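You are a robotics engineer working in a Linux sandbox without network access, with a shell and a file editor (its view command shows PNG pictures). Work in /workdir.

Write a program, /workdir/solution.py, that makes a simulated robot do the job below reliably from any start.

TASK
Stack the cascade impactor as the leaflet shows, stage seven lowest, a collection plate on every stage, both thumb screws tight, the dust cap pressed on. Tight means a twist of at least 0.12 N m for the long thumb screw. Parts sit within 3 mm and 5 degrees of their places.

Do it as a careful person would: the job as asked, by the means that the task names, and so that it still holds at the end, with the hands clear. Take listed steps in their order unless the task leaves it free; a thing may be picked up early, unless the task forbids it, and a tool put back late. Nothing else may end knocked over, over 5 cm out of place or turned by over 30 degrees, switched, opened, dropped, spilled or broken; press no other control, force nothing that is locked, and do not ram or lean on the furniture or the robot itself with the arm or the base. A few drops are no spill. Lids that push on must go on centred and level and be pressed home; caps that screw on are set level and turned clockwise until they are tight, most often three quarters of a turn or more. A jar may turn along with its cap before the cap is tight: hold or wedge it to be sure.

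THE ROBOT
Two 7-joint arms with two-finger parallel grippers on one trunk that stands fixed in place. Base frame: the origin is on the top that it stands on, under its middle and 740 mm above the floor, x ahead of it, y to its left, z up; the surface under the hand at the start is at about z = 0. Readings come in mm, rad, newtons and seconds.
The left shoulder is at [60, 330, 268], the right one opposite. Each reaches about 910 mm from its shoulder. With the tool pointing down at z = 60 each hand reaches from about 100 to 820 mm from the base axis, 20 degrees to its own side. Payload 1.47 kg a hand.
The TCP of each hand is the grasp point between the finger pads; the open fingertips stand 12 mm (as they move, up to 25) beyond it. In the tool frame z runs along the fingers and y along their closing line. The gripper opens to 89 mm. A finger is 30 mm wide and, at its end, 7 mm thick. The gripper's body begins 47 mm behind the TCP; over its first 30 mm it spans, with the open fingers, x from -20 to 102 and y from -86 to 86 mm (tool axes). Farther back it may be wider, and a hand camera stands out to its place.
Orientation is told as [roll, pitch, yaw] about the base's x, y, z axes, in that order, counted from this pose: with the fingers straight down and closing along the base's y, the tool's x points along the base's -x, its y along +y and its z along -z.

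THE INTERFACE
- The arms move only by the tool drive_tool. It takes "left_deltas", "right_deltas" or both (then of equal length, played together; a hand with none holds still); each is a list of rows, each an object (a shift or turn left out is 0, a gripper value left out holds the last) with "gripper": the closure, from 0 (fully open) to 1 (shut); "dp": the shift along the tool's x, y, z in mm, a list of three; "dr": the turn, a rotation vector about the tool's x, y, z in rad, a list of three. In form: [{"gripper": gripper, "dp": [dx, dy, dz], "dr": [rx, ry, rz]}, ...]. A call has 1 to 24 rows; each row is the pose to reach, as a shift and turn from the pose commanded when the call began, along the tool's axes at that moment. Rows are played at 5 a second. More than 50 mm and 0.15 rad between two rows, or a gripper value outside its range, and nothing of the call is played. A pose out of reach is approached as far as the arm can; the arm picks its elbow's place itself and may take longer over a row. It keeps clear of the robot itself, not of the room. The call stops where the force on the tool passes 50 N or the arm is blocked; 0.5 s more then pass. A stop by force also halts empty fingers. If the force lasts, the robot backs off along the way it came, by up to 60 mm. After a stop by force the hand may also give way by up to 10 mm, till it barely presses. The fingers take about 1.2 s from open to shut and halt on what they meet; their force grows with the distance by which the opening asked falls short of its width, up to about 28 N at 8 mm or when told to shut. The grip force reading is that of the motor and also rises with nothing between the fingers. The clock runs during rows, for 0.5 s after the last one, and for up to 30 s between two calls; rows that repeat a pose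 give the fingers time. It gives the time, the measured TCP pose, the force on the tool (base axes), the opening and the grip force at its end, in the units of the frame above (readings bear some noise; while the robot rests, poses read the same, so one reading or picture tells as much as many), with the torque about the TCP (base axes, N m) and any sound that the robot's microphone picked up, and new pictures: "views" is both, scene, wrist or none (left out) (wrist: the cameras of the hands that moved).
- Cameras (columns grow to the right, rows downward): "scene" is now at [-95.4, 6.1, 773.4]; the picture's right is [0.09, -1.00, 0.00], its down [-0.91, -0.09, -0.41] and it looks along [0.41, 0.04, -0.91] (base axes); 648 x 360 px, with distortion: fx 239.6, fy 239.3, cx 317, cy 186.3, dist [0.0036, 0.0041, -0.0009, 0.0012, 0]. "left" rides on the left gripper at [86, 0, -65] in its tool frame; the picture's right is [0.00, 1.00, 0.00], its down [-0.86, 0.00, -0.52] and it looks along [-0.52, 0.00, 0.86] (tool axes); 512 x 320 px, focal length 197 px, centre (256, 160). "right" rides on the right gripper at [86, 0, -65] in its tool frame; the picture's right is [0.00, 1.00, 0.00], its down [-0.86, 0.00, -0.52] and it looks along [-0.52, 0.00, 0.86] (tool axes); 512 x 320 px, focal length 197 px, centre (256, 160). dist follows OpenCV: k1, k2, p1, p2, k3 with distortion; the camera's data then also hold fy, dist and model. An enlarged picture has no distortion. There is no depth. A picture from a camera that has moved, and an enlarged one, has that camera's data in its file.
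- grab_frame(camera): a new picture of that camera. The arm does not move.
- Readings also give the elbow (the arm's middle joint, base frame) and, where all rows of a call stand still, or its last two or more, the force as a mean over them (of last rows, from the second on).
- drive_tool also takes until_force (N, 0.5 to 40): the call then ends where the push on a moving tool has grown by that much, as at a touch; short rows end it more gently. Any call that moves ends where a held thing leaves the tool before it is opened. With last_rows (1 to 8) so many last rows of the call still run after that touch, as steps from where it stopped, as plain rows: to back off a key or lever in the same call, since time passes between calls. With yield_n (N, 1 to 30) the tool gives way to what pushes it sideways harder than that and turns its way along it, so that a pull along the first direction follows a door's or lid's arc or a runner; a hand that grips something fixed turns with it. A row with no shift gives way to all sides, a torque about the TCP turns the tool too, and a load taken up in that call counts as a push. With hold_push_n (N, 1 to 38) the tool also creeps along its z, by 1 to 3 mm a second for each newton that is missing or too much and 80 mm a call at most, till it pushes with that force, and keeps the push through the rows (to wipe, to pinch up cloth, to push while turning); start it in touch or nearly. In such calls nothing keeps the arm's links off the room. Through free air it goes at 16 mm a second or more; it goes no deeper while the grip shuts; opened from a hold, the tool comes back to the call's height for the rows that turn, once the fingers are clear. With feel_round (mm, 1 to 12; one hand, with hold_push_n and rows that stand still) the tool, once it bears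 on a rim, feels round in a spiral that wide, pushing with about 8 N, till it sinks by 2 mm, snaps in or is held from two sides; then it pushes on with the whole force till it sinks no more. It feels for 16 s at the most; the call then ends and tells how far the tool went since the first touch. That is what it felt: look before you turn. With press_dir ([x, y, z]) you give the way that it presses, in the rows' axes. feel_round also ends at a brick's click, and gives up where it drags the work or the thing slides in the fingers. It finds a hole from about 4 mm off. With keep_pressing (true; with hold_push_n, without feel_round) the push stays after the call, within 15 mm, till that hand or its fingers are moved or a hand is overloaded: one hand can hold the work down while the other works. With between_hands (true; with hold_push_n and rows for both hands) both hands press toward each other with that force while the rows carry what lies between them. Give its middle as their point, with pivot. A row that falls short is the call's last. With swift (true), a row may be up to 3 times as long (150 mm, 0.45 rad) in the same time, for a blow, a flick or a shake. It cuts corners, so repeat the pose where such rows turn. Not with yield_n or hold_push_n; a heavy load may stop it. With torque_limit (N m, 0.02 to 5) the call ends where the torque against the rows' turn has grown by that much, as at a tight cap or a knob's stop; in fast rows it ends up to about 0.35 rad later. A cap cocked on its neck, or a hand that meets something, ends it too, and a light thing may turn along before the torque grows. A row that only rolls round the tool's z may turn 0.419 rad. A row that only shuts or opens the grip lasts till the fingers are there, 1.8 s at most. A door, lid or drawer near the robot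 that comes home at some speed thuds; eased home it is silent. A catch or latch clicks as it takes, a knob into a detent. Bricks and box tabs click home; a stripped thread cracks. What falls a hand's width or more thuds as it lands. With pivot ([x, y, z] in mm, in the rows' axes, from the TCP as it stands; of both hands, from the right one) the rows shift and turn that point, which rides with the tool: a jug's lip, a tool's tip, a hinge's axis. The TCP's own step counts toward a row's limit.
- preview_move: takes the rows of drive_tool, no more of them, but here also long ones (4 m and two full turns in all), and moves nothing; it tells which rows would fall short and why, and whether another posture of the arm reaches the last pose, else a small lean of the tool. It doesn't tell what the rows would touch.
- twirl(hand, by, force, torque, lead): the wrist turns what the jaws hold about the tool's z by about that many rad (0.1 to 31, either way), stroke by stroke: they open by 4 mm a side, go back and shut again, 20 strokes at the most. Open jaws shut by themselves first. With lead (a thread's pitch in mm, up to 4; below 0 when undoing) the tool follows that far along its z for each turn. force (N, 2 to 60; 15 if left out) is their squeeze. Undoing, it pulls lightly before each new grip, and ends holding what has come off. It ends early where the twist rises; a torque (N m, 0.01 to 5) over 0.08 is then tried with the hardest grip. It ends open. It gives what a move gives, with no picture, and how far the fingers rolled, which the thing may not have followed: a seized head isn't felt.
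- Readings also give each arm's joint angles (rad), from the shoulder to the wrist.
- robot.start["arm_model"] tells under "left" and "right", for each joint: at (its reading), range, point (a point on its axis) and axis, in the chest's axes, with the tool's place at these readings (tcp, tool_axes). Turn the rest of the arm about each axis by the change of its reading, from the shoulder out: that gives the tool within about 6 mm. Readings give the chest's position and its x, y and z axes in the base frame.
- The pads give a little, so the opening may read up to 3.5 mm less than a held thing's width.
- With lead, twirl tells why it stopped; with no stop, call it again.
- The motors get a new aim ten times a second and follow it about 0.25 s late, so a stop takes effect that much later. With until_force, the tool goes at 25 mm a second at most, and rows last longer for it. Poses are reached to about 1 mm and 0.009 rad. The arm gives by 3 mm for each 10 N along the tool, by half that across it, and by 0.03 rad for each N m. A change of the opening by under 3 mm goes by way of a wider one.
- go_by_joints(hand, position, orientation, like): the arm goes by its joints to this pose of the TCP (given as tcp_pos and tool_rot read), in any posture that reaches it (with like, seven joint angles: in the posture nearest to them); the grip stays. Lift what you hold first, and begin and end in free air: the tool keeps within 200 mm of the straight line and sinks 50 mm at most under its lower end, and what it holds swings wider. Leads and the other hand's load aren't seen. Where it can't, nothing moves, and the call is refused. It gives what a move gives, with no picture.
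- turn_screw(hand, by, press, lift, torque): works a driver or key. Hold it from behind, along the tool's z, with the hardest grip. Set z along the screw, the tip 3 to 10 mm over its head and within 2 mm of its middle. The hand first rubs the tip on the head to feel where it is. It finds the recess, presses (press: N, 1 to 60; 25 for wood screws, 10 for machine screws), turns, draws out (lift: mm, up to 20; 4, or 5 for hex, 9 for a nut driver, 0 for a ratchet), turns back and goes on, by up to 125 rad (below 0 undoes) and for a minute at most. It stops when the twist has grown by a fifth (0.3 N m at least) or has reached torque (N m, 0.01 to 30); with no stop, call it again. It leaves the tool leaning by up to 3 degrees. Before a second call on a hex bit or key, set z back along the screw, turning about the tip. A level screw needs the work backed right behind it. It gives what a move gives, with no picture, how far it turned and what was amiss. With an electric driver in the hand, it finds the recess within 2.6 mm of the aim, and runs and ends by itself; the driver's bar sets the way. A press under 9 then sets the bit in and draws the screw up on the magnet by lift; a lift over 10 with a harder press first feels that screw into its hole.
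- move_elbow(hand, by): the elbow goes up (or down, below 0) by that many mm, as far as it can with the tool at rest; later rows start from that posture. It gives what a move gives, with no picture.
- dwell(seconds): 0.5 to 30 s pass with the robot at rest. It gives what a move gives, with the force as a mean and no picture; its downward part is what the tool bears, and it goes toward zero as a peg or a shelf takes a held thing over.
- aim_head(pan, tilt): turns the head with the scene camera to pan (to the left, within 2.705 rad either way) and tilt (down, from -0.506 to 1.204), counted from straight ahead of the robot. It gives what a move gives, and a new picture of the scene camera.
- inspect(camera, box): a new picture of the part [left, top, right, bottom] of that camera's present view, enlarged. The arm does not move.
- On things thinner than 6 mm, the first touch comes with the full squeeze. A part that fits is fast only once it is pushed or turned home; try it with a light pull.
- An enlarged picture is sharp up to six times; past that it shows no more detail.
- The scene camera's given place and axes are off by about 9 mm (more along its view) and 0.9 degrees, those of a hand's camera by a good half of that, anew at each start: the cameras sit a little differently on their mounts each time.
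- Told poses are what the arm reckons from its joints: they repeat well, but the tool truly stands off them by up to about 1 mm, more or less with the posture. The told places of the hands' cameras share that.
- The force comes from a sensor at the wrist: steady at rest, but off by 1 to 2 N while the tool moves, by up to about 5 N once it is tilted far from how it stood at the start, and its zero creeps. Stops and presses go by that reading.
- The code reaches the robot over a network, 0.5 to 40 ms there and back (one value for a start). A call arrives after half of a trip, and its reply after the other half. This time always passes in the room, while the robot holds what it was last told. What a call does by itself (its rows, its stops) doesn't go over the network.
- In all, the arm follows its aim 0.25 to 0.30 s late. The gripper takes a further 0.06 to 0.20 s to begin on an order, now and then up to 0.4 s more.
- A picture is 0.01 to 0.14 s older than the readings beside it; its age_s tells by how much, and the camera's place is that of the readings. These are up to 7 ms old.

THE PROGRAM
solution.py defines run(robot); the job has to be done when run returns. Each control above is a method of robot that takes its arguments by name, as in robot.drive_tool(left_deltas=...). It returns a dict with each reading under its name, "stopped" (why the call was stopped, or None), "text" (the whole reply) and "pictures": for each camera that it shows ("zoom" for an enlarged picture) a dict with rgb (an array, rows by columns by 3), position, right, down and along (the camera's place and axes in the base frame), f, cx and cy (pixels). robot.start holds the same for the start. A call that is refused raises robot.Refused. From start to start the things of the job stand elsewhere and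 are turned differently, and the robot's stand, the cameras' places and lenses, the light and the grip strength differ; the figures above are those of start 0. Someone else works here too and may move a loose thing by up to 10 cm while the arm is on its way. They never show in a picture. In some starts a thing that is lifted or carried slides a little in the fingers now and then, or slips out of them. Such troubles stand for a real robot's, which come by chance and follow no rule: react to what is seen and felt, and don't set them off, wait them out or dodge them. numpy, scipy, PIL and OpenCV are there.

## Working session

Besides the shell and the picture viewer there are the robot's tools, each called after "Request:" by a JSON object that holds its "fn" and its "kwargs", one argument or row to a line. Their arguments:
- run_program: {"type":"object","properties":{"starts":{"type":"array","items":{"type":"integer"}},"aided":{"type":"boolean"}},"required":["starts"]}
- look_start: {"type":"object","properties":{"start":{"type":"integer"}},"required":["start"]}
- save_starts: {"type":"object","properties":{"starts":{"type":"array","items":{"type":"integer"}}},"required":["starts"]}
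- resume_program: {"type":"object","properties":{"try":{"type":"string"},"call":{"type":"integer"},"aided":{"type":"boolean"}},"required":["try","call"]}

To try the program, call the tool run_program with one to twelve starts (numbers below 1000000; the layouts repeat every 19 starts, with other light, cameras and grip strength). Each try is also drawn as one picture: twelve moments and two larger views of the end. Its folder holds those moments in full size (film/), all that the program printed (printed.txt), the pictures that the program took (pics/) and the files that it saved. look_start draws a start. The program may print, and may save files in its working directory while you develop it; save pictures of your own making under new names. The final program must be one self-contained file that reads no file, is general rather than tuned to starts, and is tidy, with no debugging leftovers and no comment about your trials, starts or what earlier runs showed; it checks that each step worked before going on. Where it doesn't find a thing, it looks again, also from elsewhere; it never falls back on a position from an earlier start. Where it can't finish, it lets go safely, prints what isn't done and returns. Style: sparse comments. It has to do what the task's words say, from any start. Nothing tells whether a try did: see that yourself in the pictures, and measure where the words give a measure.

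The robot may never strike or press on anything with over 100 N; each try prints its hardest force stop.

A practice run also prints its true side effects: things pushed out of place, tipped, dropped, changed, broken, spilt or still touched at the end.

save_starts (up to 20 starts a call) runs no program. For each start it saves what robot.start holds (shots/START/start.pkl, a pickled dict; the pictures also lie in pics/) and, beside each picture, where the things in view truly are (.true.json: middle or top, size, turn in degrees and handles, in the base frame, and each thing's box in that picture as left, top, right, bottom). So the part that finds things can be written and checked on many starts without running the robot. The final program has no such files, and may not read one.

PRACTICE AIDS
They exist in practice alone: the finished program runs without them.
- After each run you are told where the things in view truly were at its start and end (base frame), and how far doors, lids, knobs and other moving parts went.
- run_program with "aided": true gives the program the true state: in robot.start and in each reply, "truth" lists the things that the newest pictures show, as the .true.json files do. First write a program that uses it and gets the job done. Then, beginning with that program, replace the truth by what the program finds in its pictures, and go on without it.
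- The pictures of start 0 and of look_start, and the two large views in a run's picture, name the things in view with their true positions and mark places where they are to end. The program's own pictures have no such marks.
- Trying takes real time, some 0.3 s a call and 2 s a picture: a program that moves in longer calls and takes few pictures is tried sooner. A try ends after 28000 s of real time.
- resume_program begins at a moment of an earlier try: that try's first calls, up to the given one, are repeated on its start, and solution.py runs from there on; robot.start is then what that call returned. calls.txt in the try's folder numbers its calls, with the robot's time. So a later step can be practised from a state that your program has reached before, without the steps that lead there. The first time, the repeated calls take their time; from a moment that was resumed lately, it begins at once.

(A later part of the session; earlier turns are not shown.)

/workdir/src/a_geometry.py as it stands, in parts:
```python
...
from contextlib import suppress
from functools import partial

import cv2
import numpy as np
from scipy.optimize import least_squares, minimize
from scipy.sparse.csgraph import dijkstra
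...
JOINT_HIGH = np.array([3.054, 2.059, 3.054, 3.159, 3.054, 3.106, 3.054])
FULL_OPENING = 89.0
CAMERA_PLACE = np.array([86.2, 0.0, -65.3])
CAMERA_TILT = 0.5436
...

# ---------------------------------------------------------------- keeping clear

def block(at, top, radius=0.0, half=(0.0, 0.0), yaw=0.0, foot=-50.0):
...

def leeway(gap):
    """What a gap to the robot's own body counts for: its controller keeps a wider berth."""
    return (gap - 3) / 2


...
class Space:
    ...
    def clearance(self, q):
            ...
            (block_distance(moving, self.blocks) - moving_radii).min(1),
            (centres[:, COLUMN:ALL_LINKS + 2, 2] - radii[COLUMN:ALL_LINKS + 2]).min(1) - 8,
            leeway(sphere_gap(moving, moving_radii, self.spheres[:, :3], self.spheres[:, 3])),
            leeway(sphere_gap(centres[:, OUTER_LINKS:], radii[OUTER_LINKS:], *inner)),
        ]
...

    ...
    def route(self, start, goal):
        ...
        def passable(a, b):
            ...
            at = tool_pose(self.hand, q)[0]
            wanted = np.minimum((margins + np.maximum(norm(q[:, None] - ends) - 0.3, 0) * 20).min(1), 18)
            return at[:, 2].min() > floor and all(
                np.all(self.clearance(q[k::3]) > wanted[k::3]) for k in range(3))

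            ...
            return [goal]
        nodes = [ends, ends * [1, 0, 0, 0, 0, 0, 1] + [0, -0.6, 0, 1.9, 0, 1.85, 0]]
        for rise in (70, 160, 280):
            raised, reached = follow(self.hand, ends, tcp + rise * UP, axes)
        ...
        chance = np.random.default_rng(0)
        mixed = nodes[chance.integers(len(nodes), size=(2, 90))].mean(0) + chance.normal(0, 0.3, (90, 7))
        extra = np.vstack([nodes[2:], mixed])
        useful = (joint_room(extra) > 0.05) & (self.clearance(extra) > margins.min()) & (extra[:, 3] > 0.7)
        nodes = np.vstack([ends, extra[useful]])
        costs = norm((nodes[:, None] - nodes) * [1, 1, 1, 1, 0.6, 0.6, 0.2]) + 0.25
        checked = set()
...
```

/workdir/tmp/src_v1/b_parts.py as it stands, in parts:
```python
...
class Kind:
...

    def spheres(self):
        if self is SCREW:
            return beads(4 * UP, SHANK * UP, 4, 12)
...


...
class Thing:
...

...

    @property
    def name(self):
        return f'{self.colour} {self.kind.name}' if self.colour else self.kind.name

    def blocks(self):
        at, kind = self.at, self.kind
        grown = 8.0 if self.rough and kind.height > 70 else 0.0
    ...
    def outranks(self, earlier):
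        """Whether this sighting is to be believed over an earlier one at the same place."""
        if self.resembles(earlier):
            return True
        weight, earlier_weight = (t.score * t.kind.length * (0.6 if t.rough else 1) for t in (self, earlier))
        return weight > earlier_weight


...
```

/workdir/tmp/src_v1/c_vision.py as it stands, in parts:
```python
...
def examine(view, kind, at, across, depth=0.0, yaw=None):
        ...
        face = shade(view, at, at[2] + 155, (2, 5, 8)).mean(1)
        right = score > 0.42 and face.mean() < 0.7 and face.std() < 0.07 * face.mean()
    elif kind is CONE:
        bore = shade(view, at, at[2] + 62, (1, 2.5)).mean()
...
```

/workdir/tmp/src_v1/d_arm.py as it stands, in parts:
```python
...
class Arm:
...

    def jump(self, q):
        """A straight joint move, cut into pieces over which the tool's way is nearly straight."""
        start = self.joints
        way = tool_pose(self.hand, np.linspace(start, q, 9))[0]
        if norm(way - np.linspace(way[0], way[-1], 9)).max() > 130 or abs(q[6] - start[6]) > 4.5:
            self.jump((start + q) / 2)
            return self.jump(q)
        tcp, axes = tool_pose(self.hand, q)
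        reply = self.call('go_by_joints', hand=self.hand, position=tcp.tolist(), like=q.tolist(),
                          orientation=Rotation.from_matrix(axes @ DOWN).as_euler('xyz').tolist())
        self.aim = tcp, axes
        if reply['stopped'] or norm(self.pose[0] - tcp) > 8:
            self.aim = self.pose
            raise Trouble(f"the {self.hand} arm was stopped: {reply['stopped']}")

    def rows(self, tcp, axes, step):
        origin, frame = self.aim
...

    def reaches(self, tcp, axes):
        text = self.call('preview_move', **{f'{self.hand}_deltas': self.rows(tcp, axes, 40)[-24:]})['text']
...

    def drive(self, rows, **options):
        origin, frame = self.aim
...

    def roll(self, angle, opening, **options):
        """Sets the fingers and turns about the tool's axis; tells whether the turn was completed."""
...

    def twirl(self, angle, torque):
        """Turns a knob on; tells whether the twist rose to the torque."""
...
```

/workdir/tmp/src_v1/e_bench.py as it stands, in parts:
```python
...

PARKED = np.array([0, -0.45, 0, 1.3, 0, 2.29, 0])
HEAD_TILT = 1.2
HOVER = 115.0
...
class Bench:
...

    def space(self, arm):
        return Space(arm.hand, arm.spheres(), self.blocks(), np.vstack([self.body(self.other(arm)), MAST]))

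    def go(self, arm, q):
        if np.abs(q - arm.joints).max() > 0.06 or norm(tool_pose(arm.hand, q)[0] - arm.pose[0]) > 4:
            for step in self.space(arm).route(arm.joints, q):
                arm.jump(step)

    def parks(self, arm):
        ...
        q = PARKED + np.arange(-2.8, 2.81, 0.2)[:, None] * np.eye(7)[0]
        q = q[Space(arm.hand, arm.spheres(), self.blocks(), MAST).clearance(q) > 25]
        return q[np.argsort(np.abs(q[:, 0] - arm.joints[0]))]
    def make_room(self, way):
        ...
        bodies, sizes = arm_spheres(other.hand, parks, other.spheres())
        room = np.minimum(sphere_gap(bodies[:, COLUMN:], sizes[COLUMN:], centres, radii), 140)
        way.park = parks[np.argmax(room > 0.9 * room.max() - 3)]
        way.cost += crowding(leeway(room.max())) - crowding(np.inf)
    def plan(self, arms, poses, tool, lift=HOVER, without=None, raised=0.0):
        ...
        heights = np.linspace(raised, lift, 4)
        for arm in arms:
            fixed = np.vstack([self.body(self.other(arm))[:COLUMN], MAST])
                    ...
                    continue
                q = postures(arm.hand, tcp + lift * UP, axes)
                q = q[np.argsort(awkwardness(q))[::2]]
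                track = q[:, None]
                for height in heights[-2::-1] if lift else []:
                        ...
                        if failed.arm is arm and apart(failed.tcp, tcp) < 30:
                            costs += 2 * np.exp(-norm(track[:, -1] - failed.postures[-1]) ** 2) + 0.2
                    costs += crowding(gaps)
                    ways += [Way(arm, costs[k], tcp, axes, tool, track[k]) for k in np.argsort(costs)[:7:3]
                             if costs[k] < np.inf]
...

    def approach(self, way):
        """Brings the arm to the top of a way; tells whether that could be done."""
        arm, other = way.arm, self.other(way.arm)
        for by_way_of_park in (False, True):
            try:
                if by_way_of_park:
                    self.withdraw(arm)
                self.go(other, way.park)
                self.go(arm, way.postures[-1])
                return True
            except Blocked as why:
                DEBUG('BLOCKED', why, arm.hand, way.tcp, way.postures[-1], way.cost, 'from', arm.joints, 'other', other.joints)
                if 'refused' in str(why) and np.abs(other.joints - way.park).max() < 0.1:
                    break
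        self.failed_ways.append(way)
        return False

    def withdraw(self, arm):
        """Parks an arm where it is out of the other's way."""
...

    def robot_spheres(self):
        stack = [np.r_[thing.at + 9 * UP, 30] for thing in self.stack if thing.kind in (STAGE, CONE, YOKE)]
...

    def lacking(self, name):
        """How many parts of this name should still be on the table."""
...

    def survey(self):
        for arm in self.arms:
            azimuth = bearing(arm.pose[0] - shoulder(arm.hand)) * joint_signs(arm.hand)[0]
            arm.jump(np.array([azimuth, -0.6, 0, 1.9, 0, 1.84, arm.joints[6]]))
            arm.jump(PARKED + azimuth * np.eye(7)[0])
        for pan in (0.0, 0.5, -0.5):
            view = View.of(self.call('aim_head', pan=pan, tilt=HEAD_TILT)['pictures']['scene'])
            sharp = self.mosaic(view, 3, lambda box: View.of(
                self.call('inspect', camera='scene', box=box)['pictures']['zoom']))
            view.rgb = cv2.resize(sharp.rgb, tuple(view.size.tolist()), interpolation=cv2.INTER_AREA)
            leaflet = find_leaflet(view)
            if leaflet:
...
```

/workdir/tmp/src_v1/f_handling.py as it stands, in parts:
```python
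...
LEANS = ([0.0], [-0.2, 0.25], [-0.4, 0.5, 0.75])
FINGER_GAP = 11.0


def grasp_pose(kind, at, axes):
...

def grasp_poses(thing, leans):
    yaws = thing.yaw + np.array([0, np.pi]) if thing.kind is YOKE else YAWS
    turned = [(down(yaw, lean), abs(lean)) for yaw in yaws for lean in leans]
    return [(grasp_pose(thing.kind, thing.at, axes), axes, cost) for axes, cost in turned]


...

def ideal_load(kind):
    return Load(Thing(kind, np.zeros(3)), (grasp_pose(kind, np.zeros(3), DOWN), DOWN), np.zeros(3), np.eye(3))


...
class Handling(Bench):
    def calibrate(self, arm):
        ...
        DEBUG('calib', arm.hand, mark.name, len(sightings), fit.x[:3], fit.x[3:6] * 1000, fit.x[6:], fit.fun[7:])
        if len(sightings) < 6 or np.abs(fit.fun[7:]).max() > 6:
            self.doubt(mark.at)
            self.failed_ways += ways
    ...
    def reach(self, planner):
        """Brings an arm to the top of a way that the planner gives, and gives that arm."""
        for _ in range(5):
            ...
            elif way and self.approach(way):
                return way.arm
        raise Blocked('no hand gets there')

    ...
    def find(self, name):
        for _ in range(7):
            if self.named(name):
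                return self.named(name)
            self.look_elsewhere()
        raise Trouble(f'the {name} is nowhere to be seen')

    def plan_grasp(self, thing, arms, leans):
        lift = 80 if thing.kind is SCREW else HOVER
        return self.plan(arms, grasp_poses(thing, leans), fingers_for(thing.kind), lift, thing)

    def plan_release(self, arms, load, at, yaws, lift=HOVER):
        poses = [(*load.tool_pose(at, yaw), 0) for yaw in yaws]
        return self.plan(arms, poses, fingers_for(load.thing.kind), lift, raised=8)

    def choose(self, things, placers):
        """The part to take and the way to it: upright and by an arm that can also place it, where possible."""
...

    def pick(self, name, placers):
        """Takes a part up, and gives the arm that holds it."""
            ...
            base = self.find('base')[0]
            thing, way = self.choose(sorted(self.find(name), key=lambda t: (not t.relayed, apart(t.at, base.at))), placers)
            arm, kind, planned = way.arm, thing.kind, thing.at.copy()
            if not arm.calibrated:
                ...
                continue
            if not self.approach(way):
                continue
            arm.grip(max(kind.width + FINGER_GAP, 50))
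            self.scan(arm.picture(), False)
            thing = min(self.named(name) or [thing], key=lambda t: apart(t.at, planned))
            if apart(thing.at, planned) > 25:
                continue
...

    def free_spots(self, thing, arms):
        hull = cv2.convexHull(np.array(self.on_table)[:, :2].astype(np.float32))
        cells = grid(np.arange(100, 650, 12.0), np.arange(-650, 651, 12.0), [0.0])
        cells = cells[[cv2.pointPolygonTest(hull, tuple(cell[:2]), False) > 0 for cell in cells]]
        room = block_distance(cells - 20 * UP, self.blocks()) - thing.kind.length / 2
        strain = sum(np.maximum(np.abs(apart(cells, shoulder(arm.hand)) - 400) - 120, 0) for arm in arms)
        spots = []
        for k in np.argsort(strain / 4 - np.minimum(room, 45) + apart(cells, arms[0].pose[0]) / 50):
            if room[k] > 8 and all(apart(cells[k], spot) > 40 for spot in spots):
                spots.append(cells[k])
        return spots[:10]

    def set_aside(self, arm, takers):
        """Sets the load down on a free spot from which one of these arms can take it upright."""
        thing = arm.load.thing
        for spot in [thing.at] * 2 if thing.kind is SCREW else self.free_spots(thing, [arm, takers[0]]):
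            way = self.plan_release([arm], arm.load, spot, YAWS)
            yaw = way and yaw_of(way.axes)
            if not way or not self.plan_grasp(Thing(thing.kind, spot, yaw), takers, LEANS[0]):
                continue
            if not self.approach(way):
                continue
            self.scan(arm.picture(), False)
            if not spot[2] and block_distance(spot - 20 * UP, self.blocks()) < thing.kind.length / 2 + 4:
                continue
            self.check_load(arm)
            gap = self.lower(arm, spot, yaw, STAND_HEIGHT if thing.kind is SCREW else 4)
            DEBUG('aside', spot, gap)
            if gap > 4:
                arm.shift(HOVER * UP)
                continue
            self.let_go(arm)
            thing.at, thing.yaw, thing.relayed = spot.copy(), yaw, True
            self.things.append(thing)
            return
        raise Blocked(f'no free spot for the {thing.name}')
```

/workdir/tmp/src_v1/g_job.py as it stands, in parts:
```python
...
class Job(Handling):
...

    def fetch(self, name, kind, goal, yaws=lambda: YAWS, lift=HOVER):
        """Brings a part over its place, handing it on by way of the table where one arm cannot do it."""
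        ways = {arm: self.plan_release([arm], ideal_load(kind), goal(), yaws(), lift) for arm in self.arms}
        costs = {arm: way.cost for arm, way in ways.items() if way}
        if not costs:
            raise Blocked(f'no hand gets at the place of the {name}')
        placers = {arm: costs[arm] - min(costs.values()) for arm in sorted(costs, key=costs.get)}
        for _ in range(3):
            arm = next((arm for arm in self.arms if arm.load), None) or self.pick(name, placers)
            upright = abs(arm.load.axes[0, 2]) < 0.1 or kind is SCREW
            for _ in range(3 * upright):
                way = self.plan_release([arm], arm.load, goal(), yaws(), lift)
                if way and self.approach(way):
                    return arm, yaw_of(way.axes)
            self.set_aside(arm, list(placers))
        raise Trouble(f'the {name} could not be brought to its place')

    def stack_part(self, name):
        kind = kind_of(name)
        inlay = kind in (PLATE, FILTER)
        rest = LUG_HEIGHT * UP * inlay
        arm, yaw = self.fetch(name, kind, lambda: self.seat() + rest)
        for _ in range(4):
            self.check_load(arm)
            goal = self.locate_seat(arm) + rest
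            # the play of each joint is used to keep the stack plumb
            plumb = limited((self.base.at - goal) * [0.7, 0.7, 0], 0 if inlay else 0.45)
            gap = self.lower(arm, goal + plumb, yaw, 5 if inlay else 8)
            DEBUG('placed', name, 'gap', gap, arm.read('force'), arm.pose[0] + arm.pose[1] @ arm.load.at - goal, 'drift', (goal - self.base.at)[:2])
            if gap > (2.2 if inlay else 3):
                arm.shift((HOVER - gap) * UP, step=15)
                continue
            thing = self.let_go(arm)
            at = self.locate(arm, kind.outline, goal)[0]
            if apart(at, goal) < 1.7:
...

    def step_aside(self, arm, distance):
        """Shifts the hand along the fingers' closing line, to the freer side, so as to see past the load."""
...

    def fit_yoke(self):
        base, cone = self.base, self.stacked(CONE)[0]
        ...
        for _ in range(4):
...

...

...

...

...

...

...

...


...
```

```bash
cd /workdir && python3 - <<'EOF'
from ed import *
# ---- geometry
edit('src/a_geometry.py',
('from scipy.optimize import least_squares, minimize','from scipy.optimize import least_squares'),
('''# ---------------------------------------------------------------- keeping clear
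''','''def ordinary(q):
    """Whether go_by_joints finds postures again from their tool poses: the wrist ahead, the tool down."""
    frames, points, _, axes = chain('right', q)
    ahead = ((points[2] - points[0]) * frames[0][..., 0]).sum(-1)
    return (ahead > 55) & (axes[..., 2, 2] < -0.65) & (np.abs(q[..., 5] - 1.45) < 1.3)


def pieces(hand, a, b):
    """The stops of a joint move between which the tool's way is nearly straight."""
    way = tool_pose(hand, np.linspace(a, b, 9))[0]
    if norm(way - np.linspace(way[0], way[-1], 9)).max() < 130 and abs(b[6] - a[6]) < 4.5:
        return [b]
    return pieces(hand, a, (a + b) / 2) + pieces(hand, (a + b) / 2, b)


# ---------------------------------------------------------------- keeping clear
'''),
('''def leeway(gap):''','''def leeway(gap, berth=14.0):'''),
('return (gap - 3) / 2','return (gap - berth) / 2'),
('(centres[:, COLUMN:ALL_LINKS + 2, 2] - radii[COLUMN:ALL_LINKS + 2])','(centres[:, COLUMN:ALL_LINKS + 3, 2] - radii[COLUMN:ALL_LINKS + 3])'),
('radii[OUTER_LINKS:], *inner)),','radii[OUTER_LINKS:], *inner), 20),'),
('''            wanted = np.minimum((margins + np.maximum(norm(q[:, None] - ends) - 0.3, 0) * 20).min(1), 18)
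            return at[:, 2].min() > floor and all(
''','''            wanted = np.minimum((margins + np.maximum(norm(q[:, None] - ends) - 0.3, 0) * 20).min(1), 16)
            return at[:, 2].min() > floor and np.all(ordinary(q) | (norm(q - start) < 0.7)) and all(
'''),
('''        nodes = [ends, ends * [1, 0, 0, 0, 0, 0, 1] + [0, -0.6, 0, 1.9, 0, 1.85, 0]]
''','''        nodes = [ends] + [ends * [1, 0, 0, 0, 0, 0, 1] + folded for folded in (DRAWN_IN, PARKED)]
'''),
('''        useful = (joint_room(extra) > 0.05) & (self.clearance(extra) > margins.min()) & (extra[:, 3] > 0.7)
        nodes = np.vstack([ends, extra[useful]])
''','''        extra = extra[(joint_room(extra) > 0.05) & (extra[:, 3] > 0.7) & ordinary(extra)]
        nodes = np.vstack([ends, extra[self.clearance(extra) > margins.min()]])
'''),
('size=(2, 90))].mean(0) + chance.normal(0, 0.3, (90, 7))','size=(2, 130))].mean(0) + chance.normal(0, 0.27, (130, 7))'),
('''FULL_OPENING = 89.0
''','''DRAWN_IN = np.array([0, -0.6, 0, 1.9, 0, 1.84, 0])
PARKED = np.array([0, -0.45, 0, 1.3, 0, 2.29, 0])
FULL_OPENING = 89.0
'''))
# ---- parts
edit('src/b_parts.py',
('''        if self.resembles(earlier):
            return True
''','''        if self.resembles(earlier):
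            return earlier.rough or not self.rough
'''))
# ---- vision
edit('src/c_vision.py',
('''        right = score > 0.42 and face.mean() < 0.7 and face.std() < 0.07 * face.mean()
''','''        least_score, most_grain = (0.33, 0.16) if view.close else (0.42, 0.07)
        right = score > least_score and face.mean() < 0.7 and face.std() < most_grain * face.mean()
'''))
# ---- arm
swap('src/d_arm.py','    def jump(self, q):','    def rows(','''    def jump(self, q):
        """A straight joint move; tells whether the arm kept to it."""
        for stop in pieces(self.hand, self.joints, q):
            tcp, axes = tool_pose(self.hand, stop)
            reply = self.call('go_by_joints', hand=self.hand, position=tcp.tolist(), like=stop.tolist(),
                              orientation=Rotation.from_matrix(axes @ DOWN).as_euler('xyz').tolist())
            self.aim = tcp, axes
            if reply['stopped'] or norm(self.pose[0] - tcp) > 8:
                self.aim = self.pose
                raise Trouble(f"the {self.hand} arm was stopped: {reply['stopped']}")
            if np.abs(self.joints - stop).max() > 0.45:
                DEBUG('DEVIATED', self.hand, stop, self.joints)
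                return False
        return True

''')
swap('src/d_arm.py','    def reaches(','    def drive(','''    def can_play(self, rows):
        return 'fall short' not in self.call('preview_move', **{f'{self.hand}_deltas': rows})['text']

    def reaches(self, tcp, axes):
        return self.can_play(self.rows(tcp, axes, 40)[-24:])

''')
swap('src/d_arm.py','    def roll(','    def twirl(','''    def roll_rows(self, goal):
        """Rows that bring the last joint to an angle, counted clockwise."""
        angle = goal - joint_signs(self.hand)[6] * self.joints[6]
        return [{'dr': [0, 0, turned]} for turned in np.linspace(0, angle, int(abs(angle) / 0.41) + 2)[1:]]

    def roll(self, goal, opening, **options):
        """Sets the fingers and turns about the tool's axis; tells whether the turn was completed."""
        rows = self.roll_rows(goal)
        if opening != self.opening:
            self.opening = opening
            rows.insert(0, {'gripper': 1 - opening / FULL_OPENING})
        tcp = self.aim[0]
        if self.drive(rows, **options)['stopped']:
            self.aim = tcp, self.pose[1]
            return False
        return True

''')
edit('src/d_arm.py',('''    def spheres(self):
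        body = self.thing.kind.spheres()''','''    @property
    def lean(self):
        return -np.arcsin(-self.axes[0, 2])

    def spheres(self):
        body = self.thing.kind.spheres()'''),('return -np.arcsin(-self.axes[0, 2])','return np.arcsin(self.axes[0, 2])'))
# ---- bench
edit('src/e_bench.py',
('PARKED = np.array([0, -0.45, 0, 1.3, 0, 2.29, 0])\n',''),
('''    def space(self, arm):
        return Space(arm.hand, arm.spheres(), self.blocks(), np.vstack([self.body(self.other(arm)), MAST]))
''','''    def space(self, arm, without=None):
        return Space(arm.hand, arm.spheres(), self.blocks(without), np.vstack([self.body(self.other(arm)), MAST]))
'''),
('''        if np.abs(q - arm.joints).max() > 0.06 or norm(tool_pose(arm.hand, q)[0] - arm.pose[0]) > 4:
            for step in self.space(arm).route(arm.joints, q):
                arm.jump(step)
''','''        if np.abs(q - arm.joints).max() < 0.12 and norm(tool_pose(arm.hand, q)[0] - arm.pose[0]) < 4:
            return
        for _ in range(3):
            if all(arm.jump(step) for step in self.space(arm).route(arm.joints, q)):
                return
        raise Blocked(f'the {arm.hand} arm does not take the posture')
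'''),
('MAST).clearance(q) > 25]','MAST).clearance(q) > 20]'),
('''        room = np.minimum(sphere_gap(bodies[:, COLUMN:], sizes[COLUMN:], centres, radii), 140)
''','''        by_the_mast = parks[:, 0] > 1.5
        room = np.minimum(sphere_gap(bodies[:, COLUMN:], sizes[COLUMN:], centres, radii), 140 - 85 * by_the_mast)
'''),
('''                q = postures(arm.hand, tcp + lift * UP, axes)
''','''                q = postures(arm.hand, tcp + lift * UP, axes)
                q = q[ordinary(q)]
'''),
('''                            costs += 2 * np.exp(-norm(track[:, -1] - failed.postures[-1]) ** 2) + 0.2
''','''                            costs += 2 * np.exp(-norm(track[:, -1] - failed.postures[-1]) ** 2)
                            costs += 0.2 + 0.3 * (failed.axes[:, 2] @ axes[:, 2] > 0.99)
'''))
swap('src/e_bench.py','    def approach(','    def withdraw(','''    def approach(self, way):
        """Brings the arm to the top of a way; tells whether it is there and can go down."""
        arm = way.arm
        for by_way_of_park in (False, True):
            with suppress(Blocked):
                if by_way_of_park:
                    self.withdraw(arm)
                self.go(self.other(arm), way.park)
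                self.go(arm, way.postures[-1])
                if len(way.postures) == 1 or arm.reaches(way.tcp, way.axes):
                    return True
                break
        DEBUG('FAILED WAY', arm.hand, way.tcp, way.postures[-1], way.cost)
        self.failed_ways.append(way)
        return False

''')
swap('src/e_bench.py','    def robot_spheres(','    def lacking(','''    def screens(self):
        """Spheres that hide what lies behind them."""
        stack = [np.r_[thing.at + 9 * UP, 30] for thing in self.stack if thing.kind in (STAGE, CONE, YOKE)]
        knobs = [np.r_[thing.at + 135 * UP, 17] for thing in self.things + self.stack if thing.kind is SCREW]
        return np.vstack([self.body(arm) for arm in self.arms] + [MAST] + stack + knobs)

    def scan(self, view, rough):
        """Brings the map up to date with what a view shows."""
        spheres = self.screens()
        self.unseen[self.covered(view, self.cells, spheres)] *= 0.03
        self.things = [thing for thing in self.things if rough or thing.kind in (BASE, SCREW)
                       or not self.covered(view, thing.at[None], spheres)[0] or not bare(view, thing.at, 30)]
        for found in detect(view, lambda points: self.in_sight(view, points, spheres), 25 if rough else 5)[::-1]:
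            found.rough = rough
            self.note(found)

    def note(self, found):
        if self.stack and (found.kind is BASE or overlap(found, self.named('base')[0])):
            return
        if found.kind is not FILTER and self.lacking(found.name) < 1:
            return
        rivals = [thing for thing in self.things if (thing.kind is SCREW) == (found.kind is SCREW) and (
            overlap(thing, found) or found.resembles(thing) and apart(thing.at, found.at) < 36)]
        if not all(found.outranks(thing) for thing in rivals):
            return
        if found.kind in (PLATE, FILTER):
            found.filter_votes += 0.9 * sum(thing.filter_votes for thing in rivals)
            found.kind = FILTER if found.filter_votes > 0 and not self.stack else PLATE
        found.relayed = any(thing.relayed for thing in rivals)
        self.things = [thing for thing in self.things if thing not in rivals] + [found]
        if found.kind not in (PLATE, FILTER):
            near = [thing for thing in self.named(found.name) if apart(thing.at, found.at) < 190 or thing.kind is BASE]
            for moved in near[::-1][self.lacking(found.name):]:
                self.things.remove(moved)
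        screws = [thing.at * [1, 1, 0] for thing in self.named('screw')]
        if len(screws) == 2 and abs(apart(*screws) - 70) < 15:
            self.screw_stand = [block(np.mean(screws, 0), STAND_FLOOR, 3, (60, 35), bearing(screws[1] - screws[0]))]
            self.screw_stand += [block(at, STAND_HEIGHT, 12) for at in screws]

''')
edit('src/e_bench.py',
('''            arm.jump(np.array([azimuth, -0.6, 0, 1.9, 0, 1.84, arm.joints[6]]))
''','''            arm.jump(DRAWN_IN + [azimuth, 0, 0, 0, 0, 0, arm.joints[6]])
'''),
('''            view = View.of(self.call('aim_head', pan=pan, tilt=HEAD_TILT)['pictures']['scene'])
            sharp = self.mosaic(view, 3, lambda box: View.of(
                self.call('inspect', camera='scene', box=box)['pictures']['zoom']))
            view.rgb = cv2.resize(sharp.rgb, tuple(view.size.tolist()), interpolation=cv2.INTER_AREA)
''','''            view, sharp = self.overview(pan)
'''),
('''    def survey(self):
''','''    def overview(self, pan):
        """What the head sees, at the camera's own size and enlarged."""
        view = View.of(self.call('aim_head', pan=pan, tilt=HEAD_TILT)['pictures']['scene'])
        sharp = self.mosaic(view, 3, lambda box: View.of(
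            self.call('inspect', camera='scene', box=box)['pictures']['zoom']))
        view.rgb = cv2.resize(sharp.rgb, tuple(view.size.tolist()), interpolation=cv2.INTER_AREA)
        return view, sharp

    def survey(self):
'''))
EOF
python3 - <<'EOF'
import sys;sys.path.insert(0,'/workdir')
from lib import *
a=down(0.3,0.25);l=Load(Thing(STAGE,np.zeros(3)),(np.zeros(3),a),np.zeros(3),turn(2,.3));print(l.lean,a[2,0])
EOF
```

```text
0.25 0.24740395925452294
```

```bash
cd /workdir && python3 - <<'EOF'
from ed import *
P='src/f_handling.py'
edit(P,
('''FINGER_GAP = 11.0
''','''FINGER_GAP = 11.0
RELAY_COST = 0.8
'''),
('''    turned = [(down(yaw, lean), abs(lean)) for yaw in yaws for lean in leans]
    return [(grasp_pose(thing.kind, thing.at, axes), axes, cost) for axes, cost in turned]
''','''    return [(grasp_pose(thing.kind, thing.at, axes), axes, lean_cost(lean)) for axes in down(yaws, lean)]
'''),
('def grasp_poses(thing, leans):','''def lean_cost(lean):
    return abs(lean) + 0.4 * (abs(lean) > 0.1) + 0.15 * (lean > 0.1)


def grasp_poses(thing, lean):'''),
('''def ideal_load(kind):
    return Load(Thing(kind, np.zeros(3)), (grasp_pose(kind, np.zeros(3), DOWN), DOWN), np.zeros(3), np.eye(3))
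''','''def ideal_load(kind, lean):
    at, axes = np.zeros(3), down(0, lean)
    return Load(Thing(kind, at), (grasp_pose(kind, at, axes), axes), at, np.eye(3))
'''),
('''        if len(sightings) < 6 or np.abs(fit.fun[7:]).max() > 6:
''','''        if len(sightings) < 5 or np.any(np.sort(np.abs(fit.fun[7:]))[-2:] > [6, 12]):
'''),
('''        for _ in range(7):
            if self.named(name):
                return self.named(name)
            self.look_elsewhere()
''','''        for look in range(8):
            if self.named(name):
                return self.named(name)
            if look == 2:
                for arm in self.arms:
                    with suppress(Blocked):
                        self.withdraw(arm)
                self.unseen = np.maximum(self.unseen, 1)
                self.scan(self.overview(0.0)[1], True)
            else:
                self.look_elsewhere()
'''),
('''    def plan_grasp(self, thing, arms, leans):''','''    def plan_grasp(self, thing, arms, lean=0.0):'''),
('grasp_poses(thing, leans), fingers_for','grasp_poses(thing, lean), fingers_for'),
('poses = [(*load.tool_pose(at, yaw), 0) for yaw in yaws]','poses = [(*load.tool_pose(at, yaw), lean_cost(load.lean)) for yaw in yaws]'),
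('''            thing, way = self.choose(sorted(self.find(name), key=lambda t: (not t.relayed, apart(t.at, base.at))), placers)
''','''            things = sorted(self.find(name), key=lambda t: (not t.relayed, apart(t.at, base.at)))
            thing, way = self.choose(things, placers)
'''),
('''            if not self.approach(way):
                continue
            arm.grip(max(kind.width + FINGER_GAP, 50))
''','''            arm.grip(max(kind.width + FINGER_GAP, 50))
            if not self.approach(way):
                continue
'''))
swap(P,'    def choose(','    def pick(','''    def placers(self, kind, goal, yaws, lift):
        """The (arm, lean) grasps with which a part can be put in its place, the best first, with their extra cost."""
        costs = {}
        for leans in LEANS:
            for arm, lean in product(self.arms, leans):
                way = self.plan_release([arm], ideal_load(kind, lean), goal, yaws, lift)
                if way and not (kind is SCREW and lean > 0.3):
                    costs[arm, lean] = way.cost
            if kind is not SCREW and min(costs.values(), default=9) < 1.4:
                break
        if not costs:
            raise Blocked(f'no hand gets at the place of the {kind.name}')
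        return {grasp: costs[grasp] - min(costs.values()) for grasp in sorted(costs, key=costs.get)}

    def choose(self, things, placers):
        """The part to take and the way to it, by a grasp that can also place it where possible."""
        best, choice = np.inf, None
        for leans, thing in product(LEANS, things):
            relay = np.inf if thing.kind is SCREW else RELAY_COST + 2 * thing.relayed
            for arm, lean in product(self.arms, leans):
                onward = min(placers.get((arm, lean), np.inf), relay)
                way = onward + lean_cost(lean) + 0.3 < best and self.plan_grasp(thing, [arm], lean)
                if way and way.cost + onward < best:
                    best, choice = way.cost + onward, (thing, way)
            if best < 1.4 + lean_cost(leans[0]) - any(lean for _, lean in list(placers)[:1]):
                break
        if not choice:
            raise Blocked(f'no hand gets at the {things[0].name}')
        return choice

''')
swap(P,'    def free_spots(',None,'''    def free_spots(self, thing, arms):
        hull = cv2.convexHull(np.array(self.on_table)[:, :2].astype(np.float32))
        cells = grid(np.arange(100, 650, 12.0), np.arange(-650, 651, 12.0), [0.0])
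        cells = cells[[cv2.pointPolygonTest(hull, tuple(cell[:2]), False) > 0 for cell in cells]]
        room = block_distance(cells - 20 * UP, self.blocks()) - thing.kind.length / 2
        tall = [b for b in self.blocks() + self.named('base')[0].blocks() if b[-1] > 70]
        strain = sum(np.maximum(np.abs(apart(cells, shoulder(arm.hand)) - 400) - 120, 0) for arm in arms)
        merit = (np.minimum(room, 35) + np.minimum(block_distance(cells + 70 * UP, tall), 140) / 2 - strain / 4
                 - apart(cells, arms[0].pose[0]) / 50)
        return distinct(cells[room > 8][np.argsort(-merit[room > 8])], 40, 10)

    def good_spots(self, arm, placers):
        """Ways to set the load down where one of these grasps can take it on, the good ones first."""
        thing, grasps, spare = arm.load.thing, list(placers.items())[:3], []
        for spot in self.free_spots(thing, [arm] + [taker for (taker, _), _ in grasps[:1]]):
            way = self.plan_release([arm], arm.load, spot, YAWS)
            if way:
                there = Thing(thing.kind, spot, yaw_of(way.axes))
                onward = [(self.plan_grasp(there, [taker], lean), extra - lean_cost(lean))
                          for (taker, lean), extra in grasps]
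                cost = min((grasp.cost + extra if grasp else np.inf for grasp, extra in onward), default=0)
                cost += way.cost - lean_cost(arm.load.lean)
                if cost < 1.5:
                    yield spot, way
                else:
                    spare.append((cost, spot))
        for _, spot in sorted(spare, key=lambda entry: entry[0])[:4]:
            yield spot, self.plan_release([arm], arm.load, spot, YAWS)

    def set_aside(self, arm, placers):
        thing = arm.load.thing
        in_stand = ((thing.at, self.plan_release([arm], arm.load, thing.at, YAWS)) for _ in range(3))
        for spot, way in in_stand if thing.kind is SCREW else self.good_spots(arm, placers):
            if not way or not self.approach(way):
                continue
            self.scan(arm.picture(), False)
            if not spot[2] and block_distance(spot - 20 * UP, self.blocks()) < thing.kind.length / 2 + 4:
                continue
            self.check_load(arm)
            gap = self.lower(arm, spot, yaw_of(way.axes), STAND_HEIGHT if thing.kind is SCREW else 4)
            DEBUG('aside', spot, gap, way.cost)
            if gap > 4:
                arm.shift((HOVER - gap) * UP)
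                continue
            self.let_go(arm)
            thing.at, thing.yaw, thing.relayed = spot.copy(), yaw_of(way.axes), True
            self.things.append(thing)
            return
        raise Blocked(f'no free spot for the {thing.name}')
''')
edit('src/a_geometry.py',('from functools import partial\n','from functools import partial\nfrom itertools import product\n'))

P='src/g_job.py'
swap(P,'    def fetch(','    def stack_part(','''    def fetch(self, name, kind, goal, yaws=lambda: YAWS, lift=HOVER):
        """Brings a part over its place, handing it on by way of the table where one grasp cannot do it."""
        for _ in range(3):
            placers = self.placers(kind, goal(), yaws(), lift)
            arm = next((arm for arm in self.arms if arm.load), None) or self.pick(name, placers)
            extra = min([cost for (taker, lean), cost in placers.items()
                         if taker is arm and abs(lean - arm.load.lean) < 0.1], default=np.inf)
            direct = kind is SCREW or extra <= RELAY_COST + 2 * arm.load.thing.relayed
            for _ in range(4 * int(direct)):
                way = self.plan_release([arm], arm.load, goal(), yaws(), lift)
                if way and self.approach(way):
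                    DEBUG('over', arm.hand, round(arm.load.lean, 2), 'cost %.2f' % way.cost, way.postures[0])
                    return arm, yaw_of(way.axes)
            self.set_aside(arm, self.placers(kind, goal(), yaws(), lift) if direct else placers)
        raise Trouble(f'the {name} could not be brought to its place')

    def make_way(self):
        """Moves parts off that the growing stack would hem in."""
        for name in [name for name in STACKED + ['yoke', 'cap'] if name not in ('filter', 'plate')]:
            for thing in [t for t in self.named(name)[:1] if apart(t.at, self.base.at) < 150 and not t.relayed]:
                level = STACKED.index(name) if name in STACKED else len(STACKED) + 5
                fixtures = self.fixtures
                self.fixtures = fixtures + [block(self.base.at, SEAT_HEIGHT + level * STAGE_PITCH / 2, 31)]
                if thing.kind is CAP:
                    self.fixtures.append(block(self.base.at, 222, 3, (74, 16), self.base.yaw))
                later = [self.plan_grasp(thing, self.arms, lean) for lean in (0.0, -0.2)]
                self.fixtures = fixtures
                now = self.plan_grasp(thing, self.arms)
                if now and all(not way or way.cost > now.cost + 1.3 for way in later):
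                    DEBUG('make way', name, now.cost, [way and way.cost for way in later])
                    placers = self.placers(thing.kind, self.base.at + 160 * UP, YAWS, HOVER)
                    self.set_aside(self.pick(name, {}), placers)

''')
edit(P,('''        for _ in range(4):
            self.check_load(arm)
            goal = self.locate_seat(arm) + rest
''','''        for _ in range(4):
            self.check_load(arm)
            self.look_past_load(arm)
            goal = self.locate_seat(arm) + rest
'''),
('''            self.step_aside(arm, 85)
''','''            self.look_past_load(arm)
'''),
('''            self.check_load(arm)
            goal = self.locate(arm, TUBE_TOP''','''            self.check_load(arm)
            self.look_past_load(arm)
            goal = self.locate(arm, TUBE_TOP'''),
('''        screw, arm.load = Thing(SCREW, aim + SCREW_START * UP), None
        self.stack.append(screw)
        arm.grip(SCREW.width + FINGER_GAP)
        arm.move(grasp_pose(SCREW, screw.at, DOWN), down(yaw), step=5)
        self.run_down(arm, screw)
        arm.shift(80 * UP, step=15)
''','''        self.stack.append(Thing(SCREW, np.r_[hole[:2], SCREW_START]))
        self.let_go(arm, 80)
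'''),
('self.set_aside(arm, self.arms)','self.set_aside(arm, {})'))
swap(P,'    def step_aside(','    def fit_yoke(','''    def look_past_load(self, arm):
        """Where the load hides what is below it, shifts the hand along its closing line to the freer side."""
        if arm.load.thing.kind is YOKE or arm.load.lean > 0.1:
            tcp, axes = arm.aim
            places = tcp + np.outer([85, -85, 60, -60], axes[:, 1])
            q, reached = follow(arm.hand, np.array([arm.joints] * 4), places, axes)
            costs = np.where(reached, crowding(self.space(arm).clearance(q)), np.inf) + awkwardness(q) + [0, 0, 1, 1]
            if costs.min() < np.inf:
                arm.move(places[costs.argmin()])

''')
swap(P,'    def run_down(','    def put_cap(','''    def screw_at(self, side):
        return min(self.stacked(SCREW), key=lambda thing: apart(thing.at, self.post(side)))

    def reach_knob(self, screw):
        """Puts open fingers round a knob; gives the arm and the angles between which its hand can roll."""
        for arm in self.arms:
            arm.grip(SCREW.width + FINGER_GAP)
        way = self.reach(lambda: self.plan_grasp(screw, self.arms))
        arm = way.arm
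        view = arm.close_up(screw.at + SCREW.outline[:, 0], SCREW.border)
        seen = examine(view, SCREW, screw.at, 10)
        DEBUG('knob', arm.hand, screw.at, seen and (seen.at, seen.score), arm.joints)
        if seen and apart(seen.at, screw.at) < 5:
            screw.at = seen.at
        tcp = grasp_pose(SCREW, screw.at, DOWN)
        if not (arm.move(tcp + 20 * UP, step=15) and arm.move(tcp, step=4, until_force=5)):
            raise Trouble('the knob is not where it should be')
        arm.settle(np.zeros(3), tcp, 0.5)
        angles, sign = np.linspace(-2.8, 2.8, 57), joint_signs(arm.hand)[6]
        clear = self.space(arm, screw).clearance(np.c_[np.tile(arm.joints[:6], (57, 1)), sign * angles]) > 3
        now = np.argmin(np.abs(angles - sign * arm.joints[6]))
        ends = []
        for onward in (-1, 1):
            free = angles[now::onward][np.logical_and.accumulate(clear[now::onward])]
            ends.append(next((end for end in free[::-4] if arm.can_play(arm.roll_rows(end + 0.1 * onward))), angles[now]))
        DEBUG('roll range', ends)
        if ends[1] - ends[0] < 1:
            self.failed_ways.append(way)
            raise Trouble('no room to turn the knob')
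        return arm, *ends

    def run_down(self, side):
        """Spins a screw in with long, light strokes until it is nearly home."""
        screw = self.screw_at(side)
        arm, first, last = self.reach_knob(screw)
        while screw.at[2] > SCREW_HOME + 0.5:
            stroke = min(last - first, (screw.at[2] - SCREW_HOME - 0.3) / THREAD_PITCH * 2 * np.pi)
            arm.roll(first, SCREW.width + 8)
            if not arm.roll(first + stroke, SCREW.width - 3, torque_limit=0.08):
                break
            screw.at[2] -= stroke / (2 * np.pi) * THREAD_PITCH
            arm.grip(SCREW.width + 8)
            arm.shift(-stroke / (2 * np.pi) * THREAD_PITCH * UP)
        DEBUG('run down to', screw.at[2])
        arm.grip(SCREW.width + FINGER_GAP)
        arm.shift(80 * UP, step=15)

    def tighten(self, side):
        screw = self.screw_at(side)
        arm, first, last = self.reach_knob(screw)
        tcp, turned, tight = arm.aim[0], 0, False
        while turned < 45 and not tight:
            arm.move(tcp)
            arm.roll(first + 0.3, SCREW.width + 8)
            tight = arm.twirl(last - first - 0.5, TIGHT if turned < 20 else 0.8 * TIGHT)
            turned += last - first - 0.5
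        arm.grip(SCREW.width + FINGER_GAP)
        arm.shift(50 * UP, step=15)
        screw.at[2] = SCREW_HOME
        proud = self.touch_top(arm, screw.at + SCREW.height * UP)
        screw.at[2] += np.clip(proud, 0, SCREW_START - SCREW_HOME)
        DEBUG('tight', tight, turned, 'proud', proud)
        arm.shift(70 * UP, step=15)
        if not tight or proud > 2.5:
            raise Trouble('the screw is not tight')

    def touch_top(self, arm, top):
        """Touches a part with the shut fingers, and tells how much higher it is than it should be."""
        tcp = top + fingertip(4) * UP
        arm.grip(4)
        if arm.move(tcp + 25 * UP, step=15) and arm.move(tcp + 7 * UP, step=5, until_force=3):
            arm.shift(-12 * UP, step=0.8, until_force=3)
        return arm.pose[0][2] - tcp[2]

''')
swap(P,'    def press_cap(','        self.scan(view, False)','''    def press_cap(self):
        cap = self.stacked(CAP)[0]
        for arm in self.arms:
            arm.grip(50)
        arm = self.reach(lambda: self.plan_grasp(cap, self.arms)).arm
        top = self.locate(arm, CAP.outline, cap.at, depth=0)[0] + CAP.height * UP
        if self.touch_top(arm, top) < CAP_DEPTH / 2:
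            arm.drive([{}] * 10, hold_push_n=22)
        proud, push = arm.pose[0][2] - fingertip(4) - top[2], arm.read('force')[2]
        DEBUG('pressed', proud, arm.read('force'))
        arm.shift(HOVER * UP, step=15)
        if abs(proud) > 3 or push < 15:
            raise Trouble('the cap is not home')

    def review_stack(self, name):
        """Looks whether the stack is still in its place, and whether the next part has come to lie on it."""
        base, cones = self.base, self.stacked(CONE)
        crown, top = (TUBE_TOP, cones[0].at + CONE.height * UP) if cones else (spigot(0), self.seat())
        poses = [(top + 150 * UP, down(yaw, lean), -lean) for yaw in YAWS for lean in (0, -0.2)]
        arms = [arm for arm in self.arms if arm.calibrated and not arm.load]
        if not arms:
            return
        for arm in arms:
            arm.grip(60)
        arm = self.reach(lambda: self.plan(arms, poses, hand_spheres(60), 0)).arm
        whole = np.vstack([crown + np.outer([1, 0, 0], top[2] * UP), FOOTPRINT])
        view = arm.picture()
        fits = [view.fit(whole, base.at + by, turn(2, base.yaw), 16, 0, (0, 0, 0.5))
                for by in grid(*[np.arange(-105, 106, 30)] * 2, [0])]
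        unmoved = view.fit(whole, base.at, turn(2, base.yaw), 6, 0, (0, 0, 0.05))
        for at, axes, _ in [unmoved] + sorted(fits, key=lambda fit: -fit[2])[:2]:
            at = at + top[2] * UP
            seen, _, score = arm.close_up(at + crown[:, 0]).fit(crown, at, np.eye(3), 6, 1.5)
            DEBUG('review', top, seen, base.yaw, yaw_of(axes), score)
            if score > 0.33:
                twist = wrap(yaw_of(axes) - base.yaw)
                for thing in self.stack + [base] if apart(seen, top) > 3 else []:
                    thing.at, thing.yaw = np.r_[seen[:2], top[2]] + turn(2, twist) @ (thing.at - top), thing.yaw + twist
                break
''')
swap(P,'    def attempt(','    def give_up(','''    def attempt(self, name, step):
        done = len(self.stack)
        for trial in range(6):
            try:
                if trial:
                    self.free_hands(keep=SCREW)
                    with suppress(Blocked):
                        self.review_stack(name)
                return len(self.stack) > done or step()
            except Trouble as trouble:
                print(f'{name}: {trouble}')
                DEBUG('TROUBLE', name, trouble)
        raise Trouble('gave up after six attempts')

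''')
swap(P,'    def steps(','    try:\n        while steps','''    def steps(self):
        steps = [('survey', self.prepare)]
        for name in STACKED:
            if name in ('filter', 'green stage'):
                steps.append(('making way', self.make_way))
            steps.append((name, partial(self.stack_part, name)))
        steps.append(('yoke', self.fit_yoke))
        for side in (1, -1):
            steps += [('screw', partial(self.insert_screw, side)), ('screwing in', partial(self.run_down, side))]
        steps += [('tightening', partial(self.tighten, side)) for side in (-1, 1)]
        return steps + [('cap', self.put_cap), ('pressing the cap', self.press_cap)]


def run(robot):
    job = Job(robot)
    steps = job.steps()
''')
edit(P,('''        base, cones = self.base, self.stacked(CONE)
''','''        arms = [arm for arm in self.arms if arm.calibrated and not arm.load]
        if not arms:
            return
        base, cones = self.base, self.stacked(CONE)
'''),('''        arms = [arm for arm in self.arms if arm.calibrated and not arm.load]
        if not arms:
            return
        for arm in arms:''','''        for arm in arms:'''))
edit('src/f_handling.py',('"""Brings an arm to the top of a way that the planner gives, and gives that arm."""','"""Brings an arm to the top of a way that the planner gives, and gives that way."""'),
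('''                return way.arm
''','''                return way
'''))
EOF
python3 build.py && python3 lint.py | head -20; python3 - <<'EOF'
import pickle
s=pickle.load(open('/workdir/runs/021_start97/state51.pkl','rb'));print(s['readings'].keys(),len(s['rest']['fixtures']))
EOF
```

```text
1926 lines
unused local arm_spheres frames
unused local arm_spheres points
unused local arm_spheres mirror
unused local follow points
unused local rectangle outward
unused local rectangle pitch
unused local grain points
unused local shade at
unused local shade z
unused local shade around
unused local detect suits
unused local detect foot
unused local leaflet_blocks at
unused local leaflet_blocks yaw
undefined jump DEBUG
unused local named name
unused local blocks without
undefined approach DEBUG
unused local calibrate outward
unused local calibrate tcp
dict_keys(['stopped', 'text', 'time', 'left_tcp_pos', 'left_tool_rot', 'left_force', 'left_moment', 'left_grip_width', 'left_finger_force', 'left_joint angles', 'left_elbow', 'right_tcp_pos', 'right_tool_rot', 'right_force', 'right_moment', 'right_grip_width', 'right_finger_force', 'right_joint angles', 'right_elbow', 'chest position', 'chest axes', 'head pan, tilt', 'arm_model', '2.83 times; it has an f, cx and cy of its own', '2.82 times; it has an f, cx and cy of its own', '2.80 times; it has an f, cx and cy of its own', '2.81 times; it has an f, cx and cy of its own', 'taken', '1.89 times; it has an f, cx and cy of its own', '1.88 times; it has an f, cx and cy of its own', '3.52 times; it has an f, cx and cy of its own', '2.64 times; it has an f, cx and cy of its own', '3.68 times; it has an f, cx and cy of its own', '3.90 times; it has an f, cx and cy of its own', '3.05 times; it has an f, cx and cy of its own', '3.59 times; it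 has an f, cx and cy of its own', '2.76 times; it has an f, cx and cy of its own', '2.86 times; it has an f, cx and cy of its own', '3.72 times; it has an f, cx and cy of its own']) 9
```

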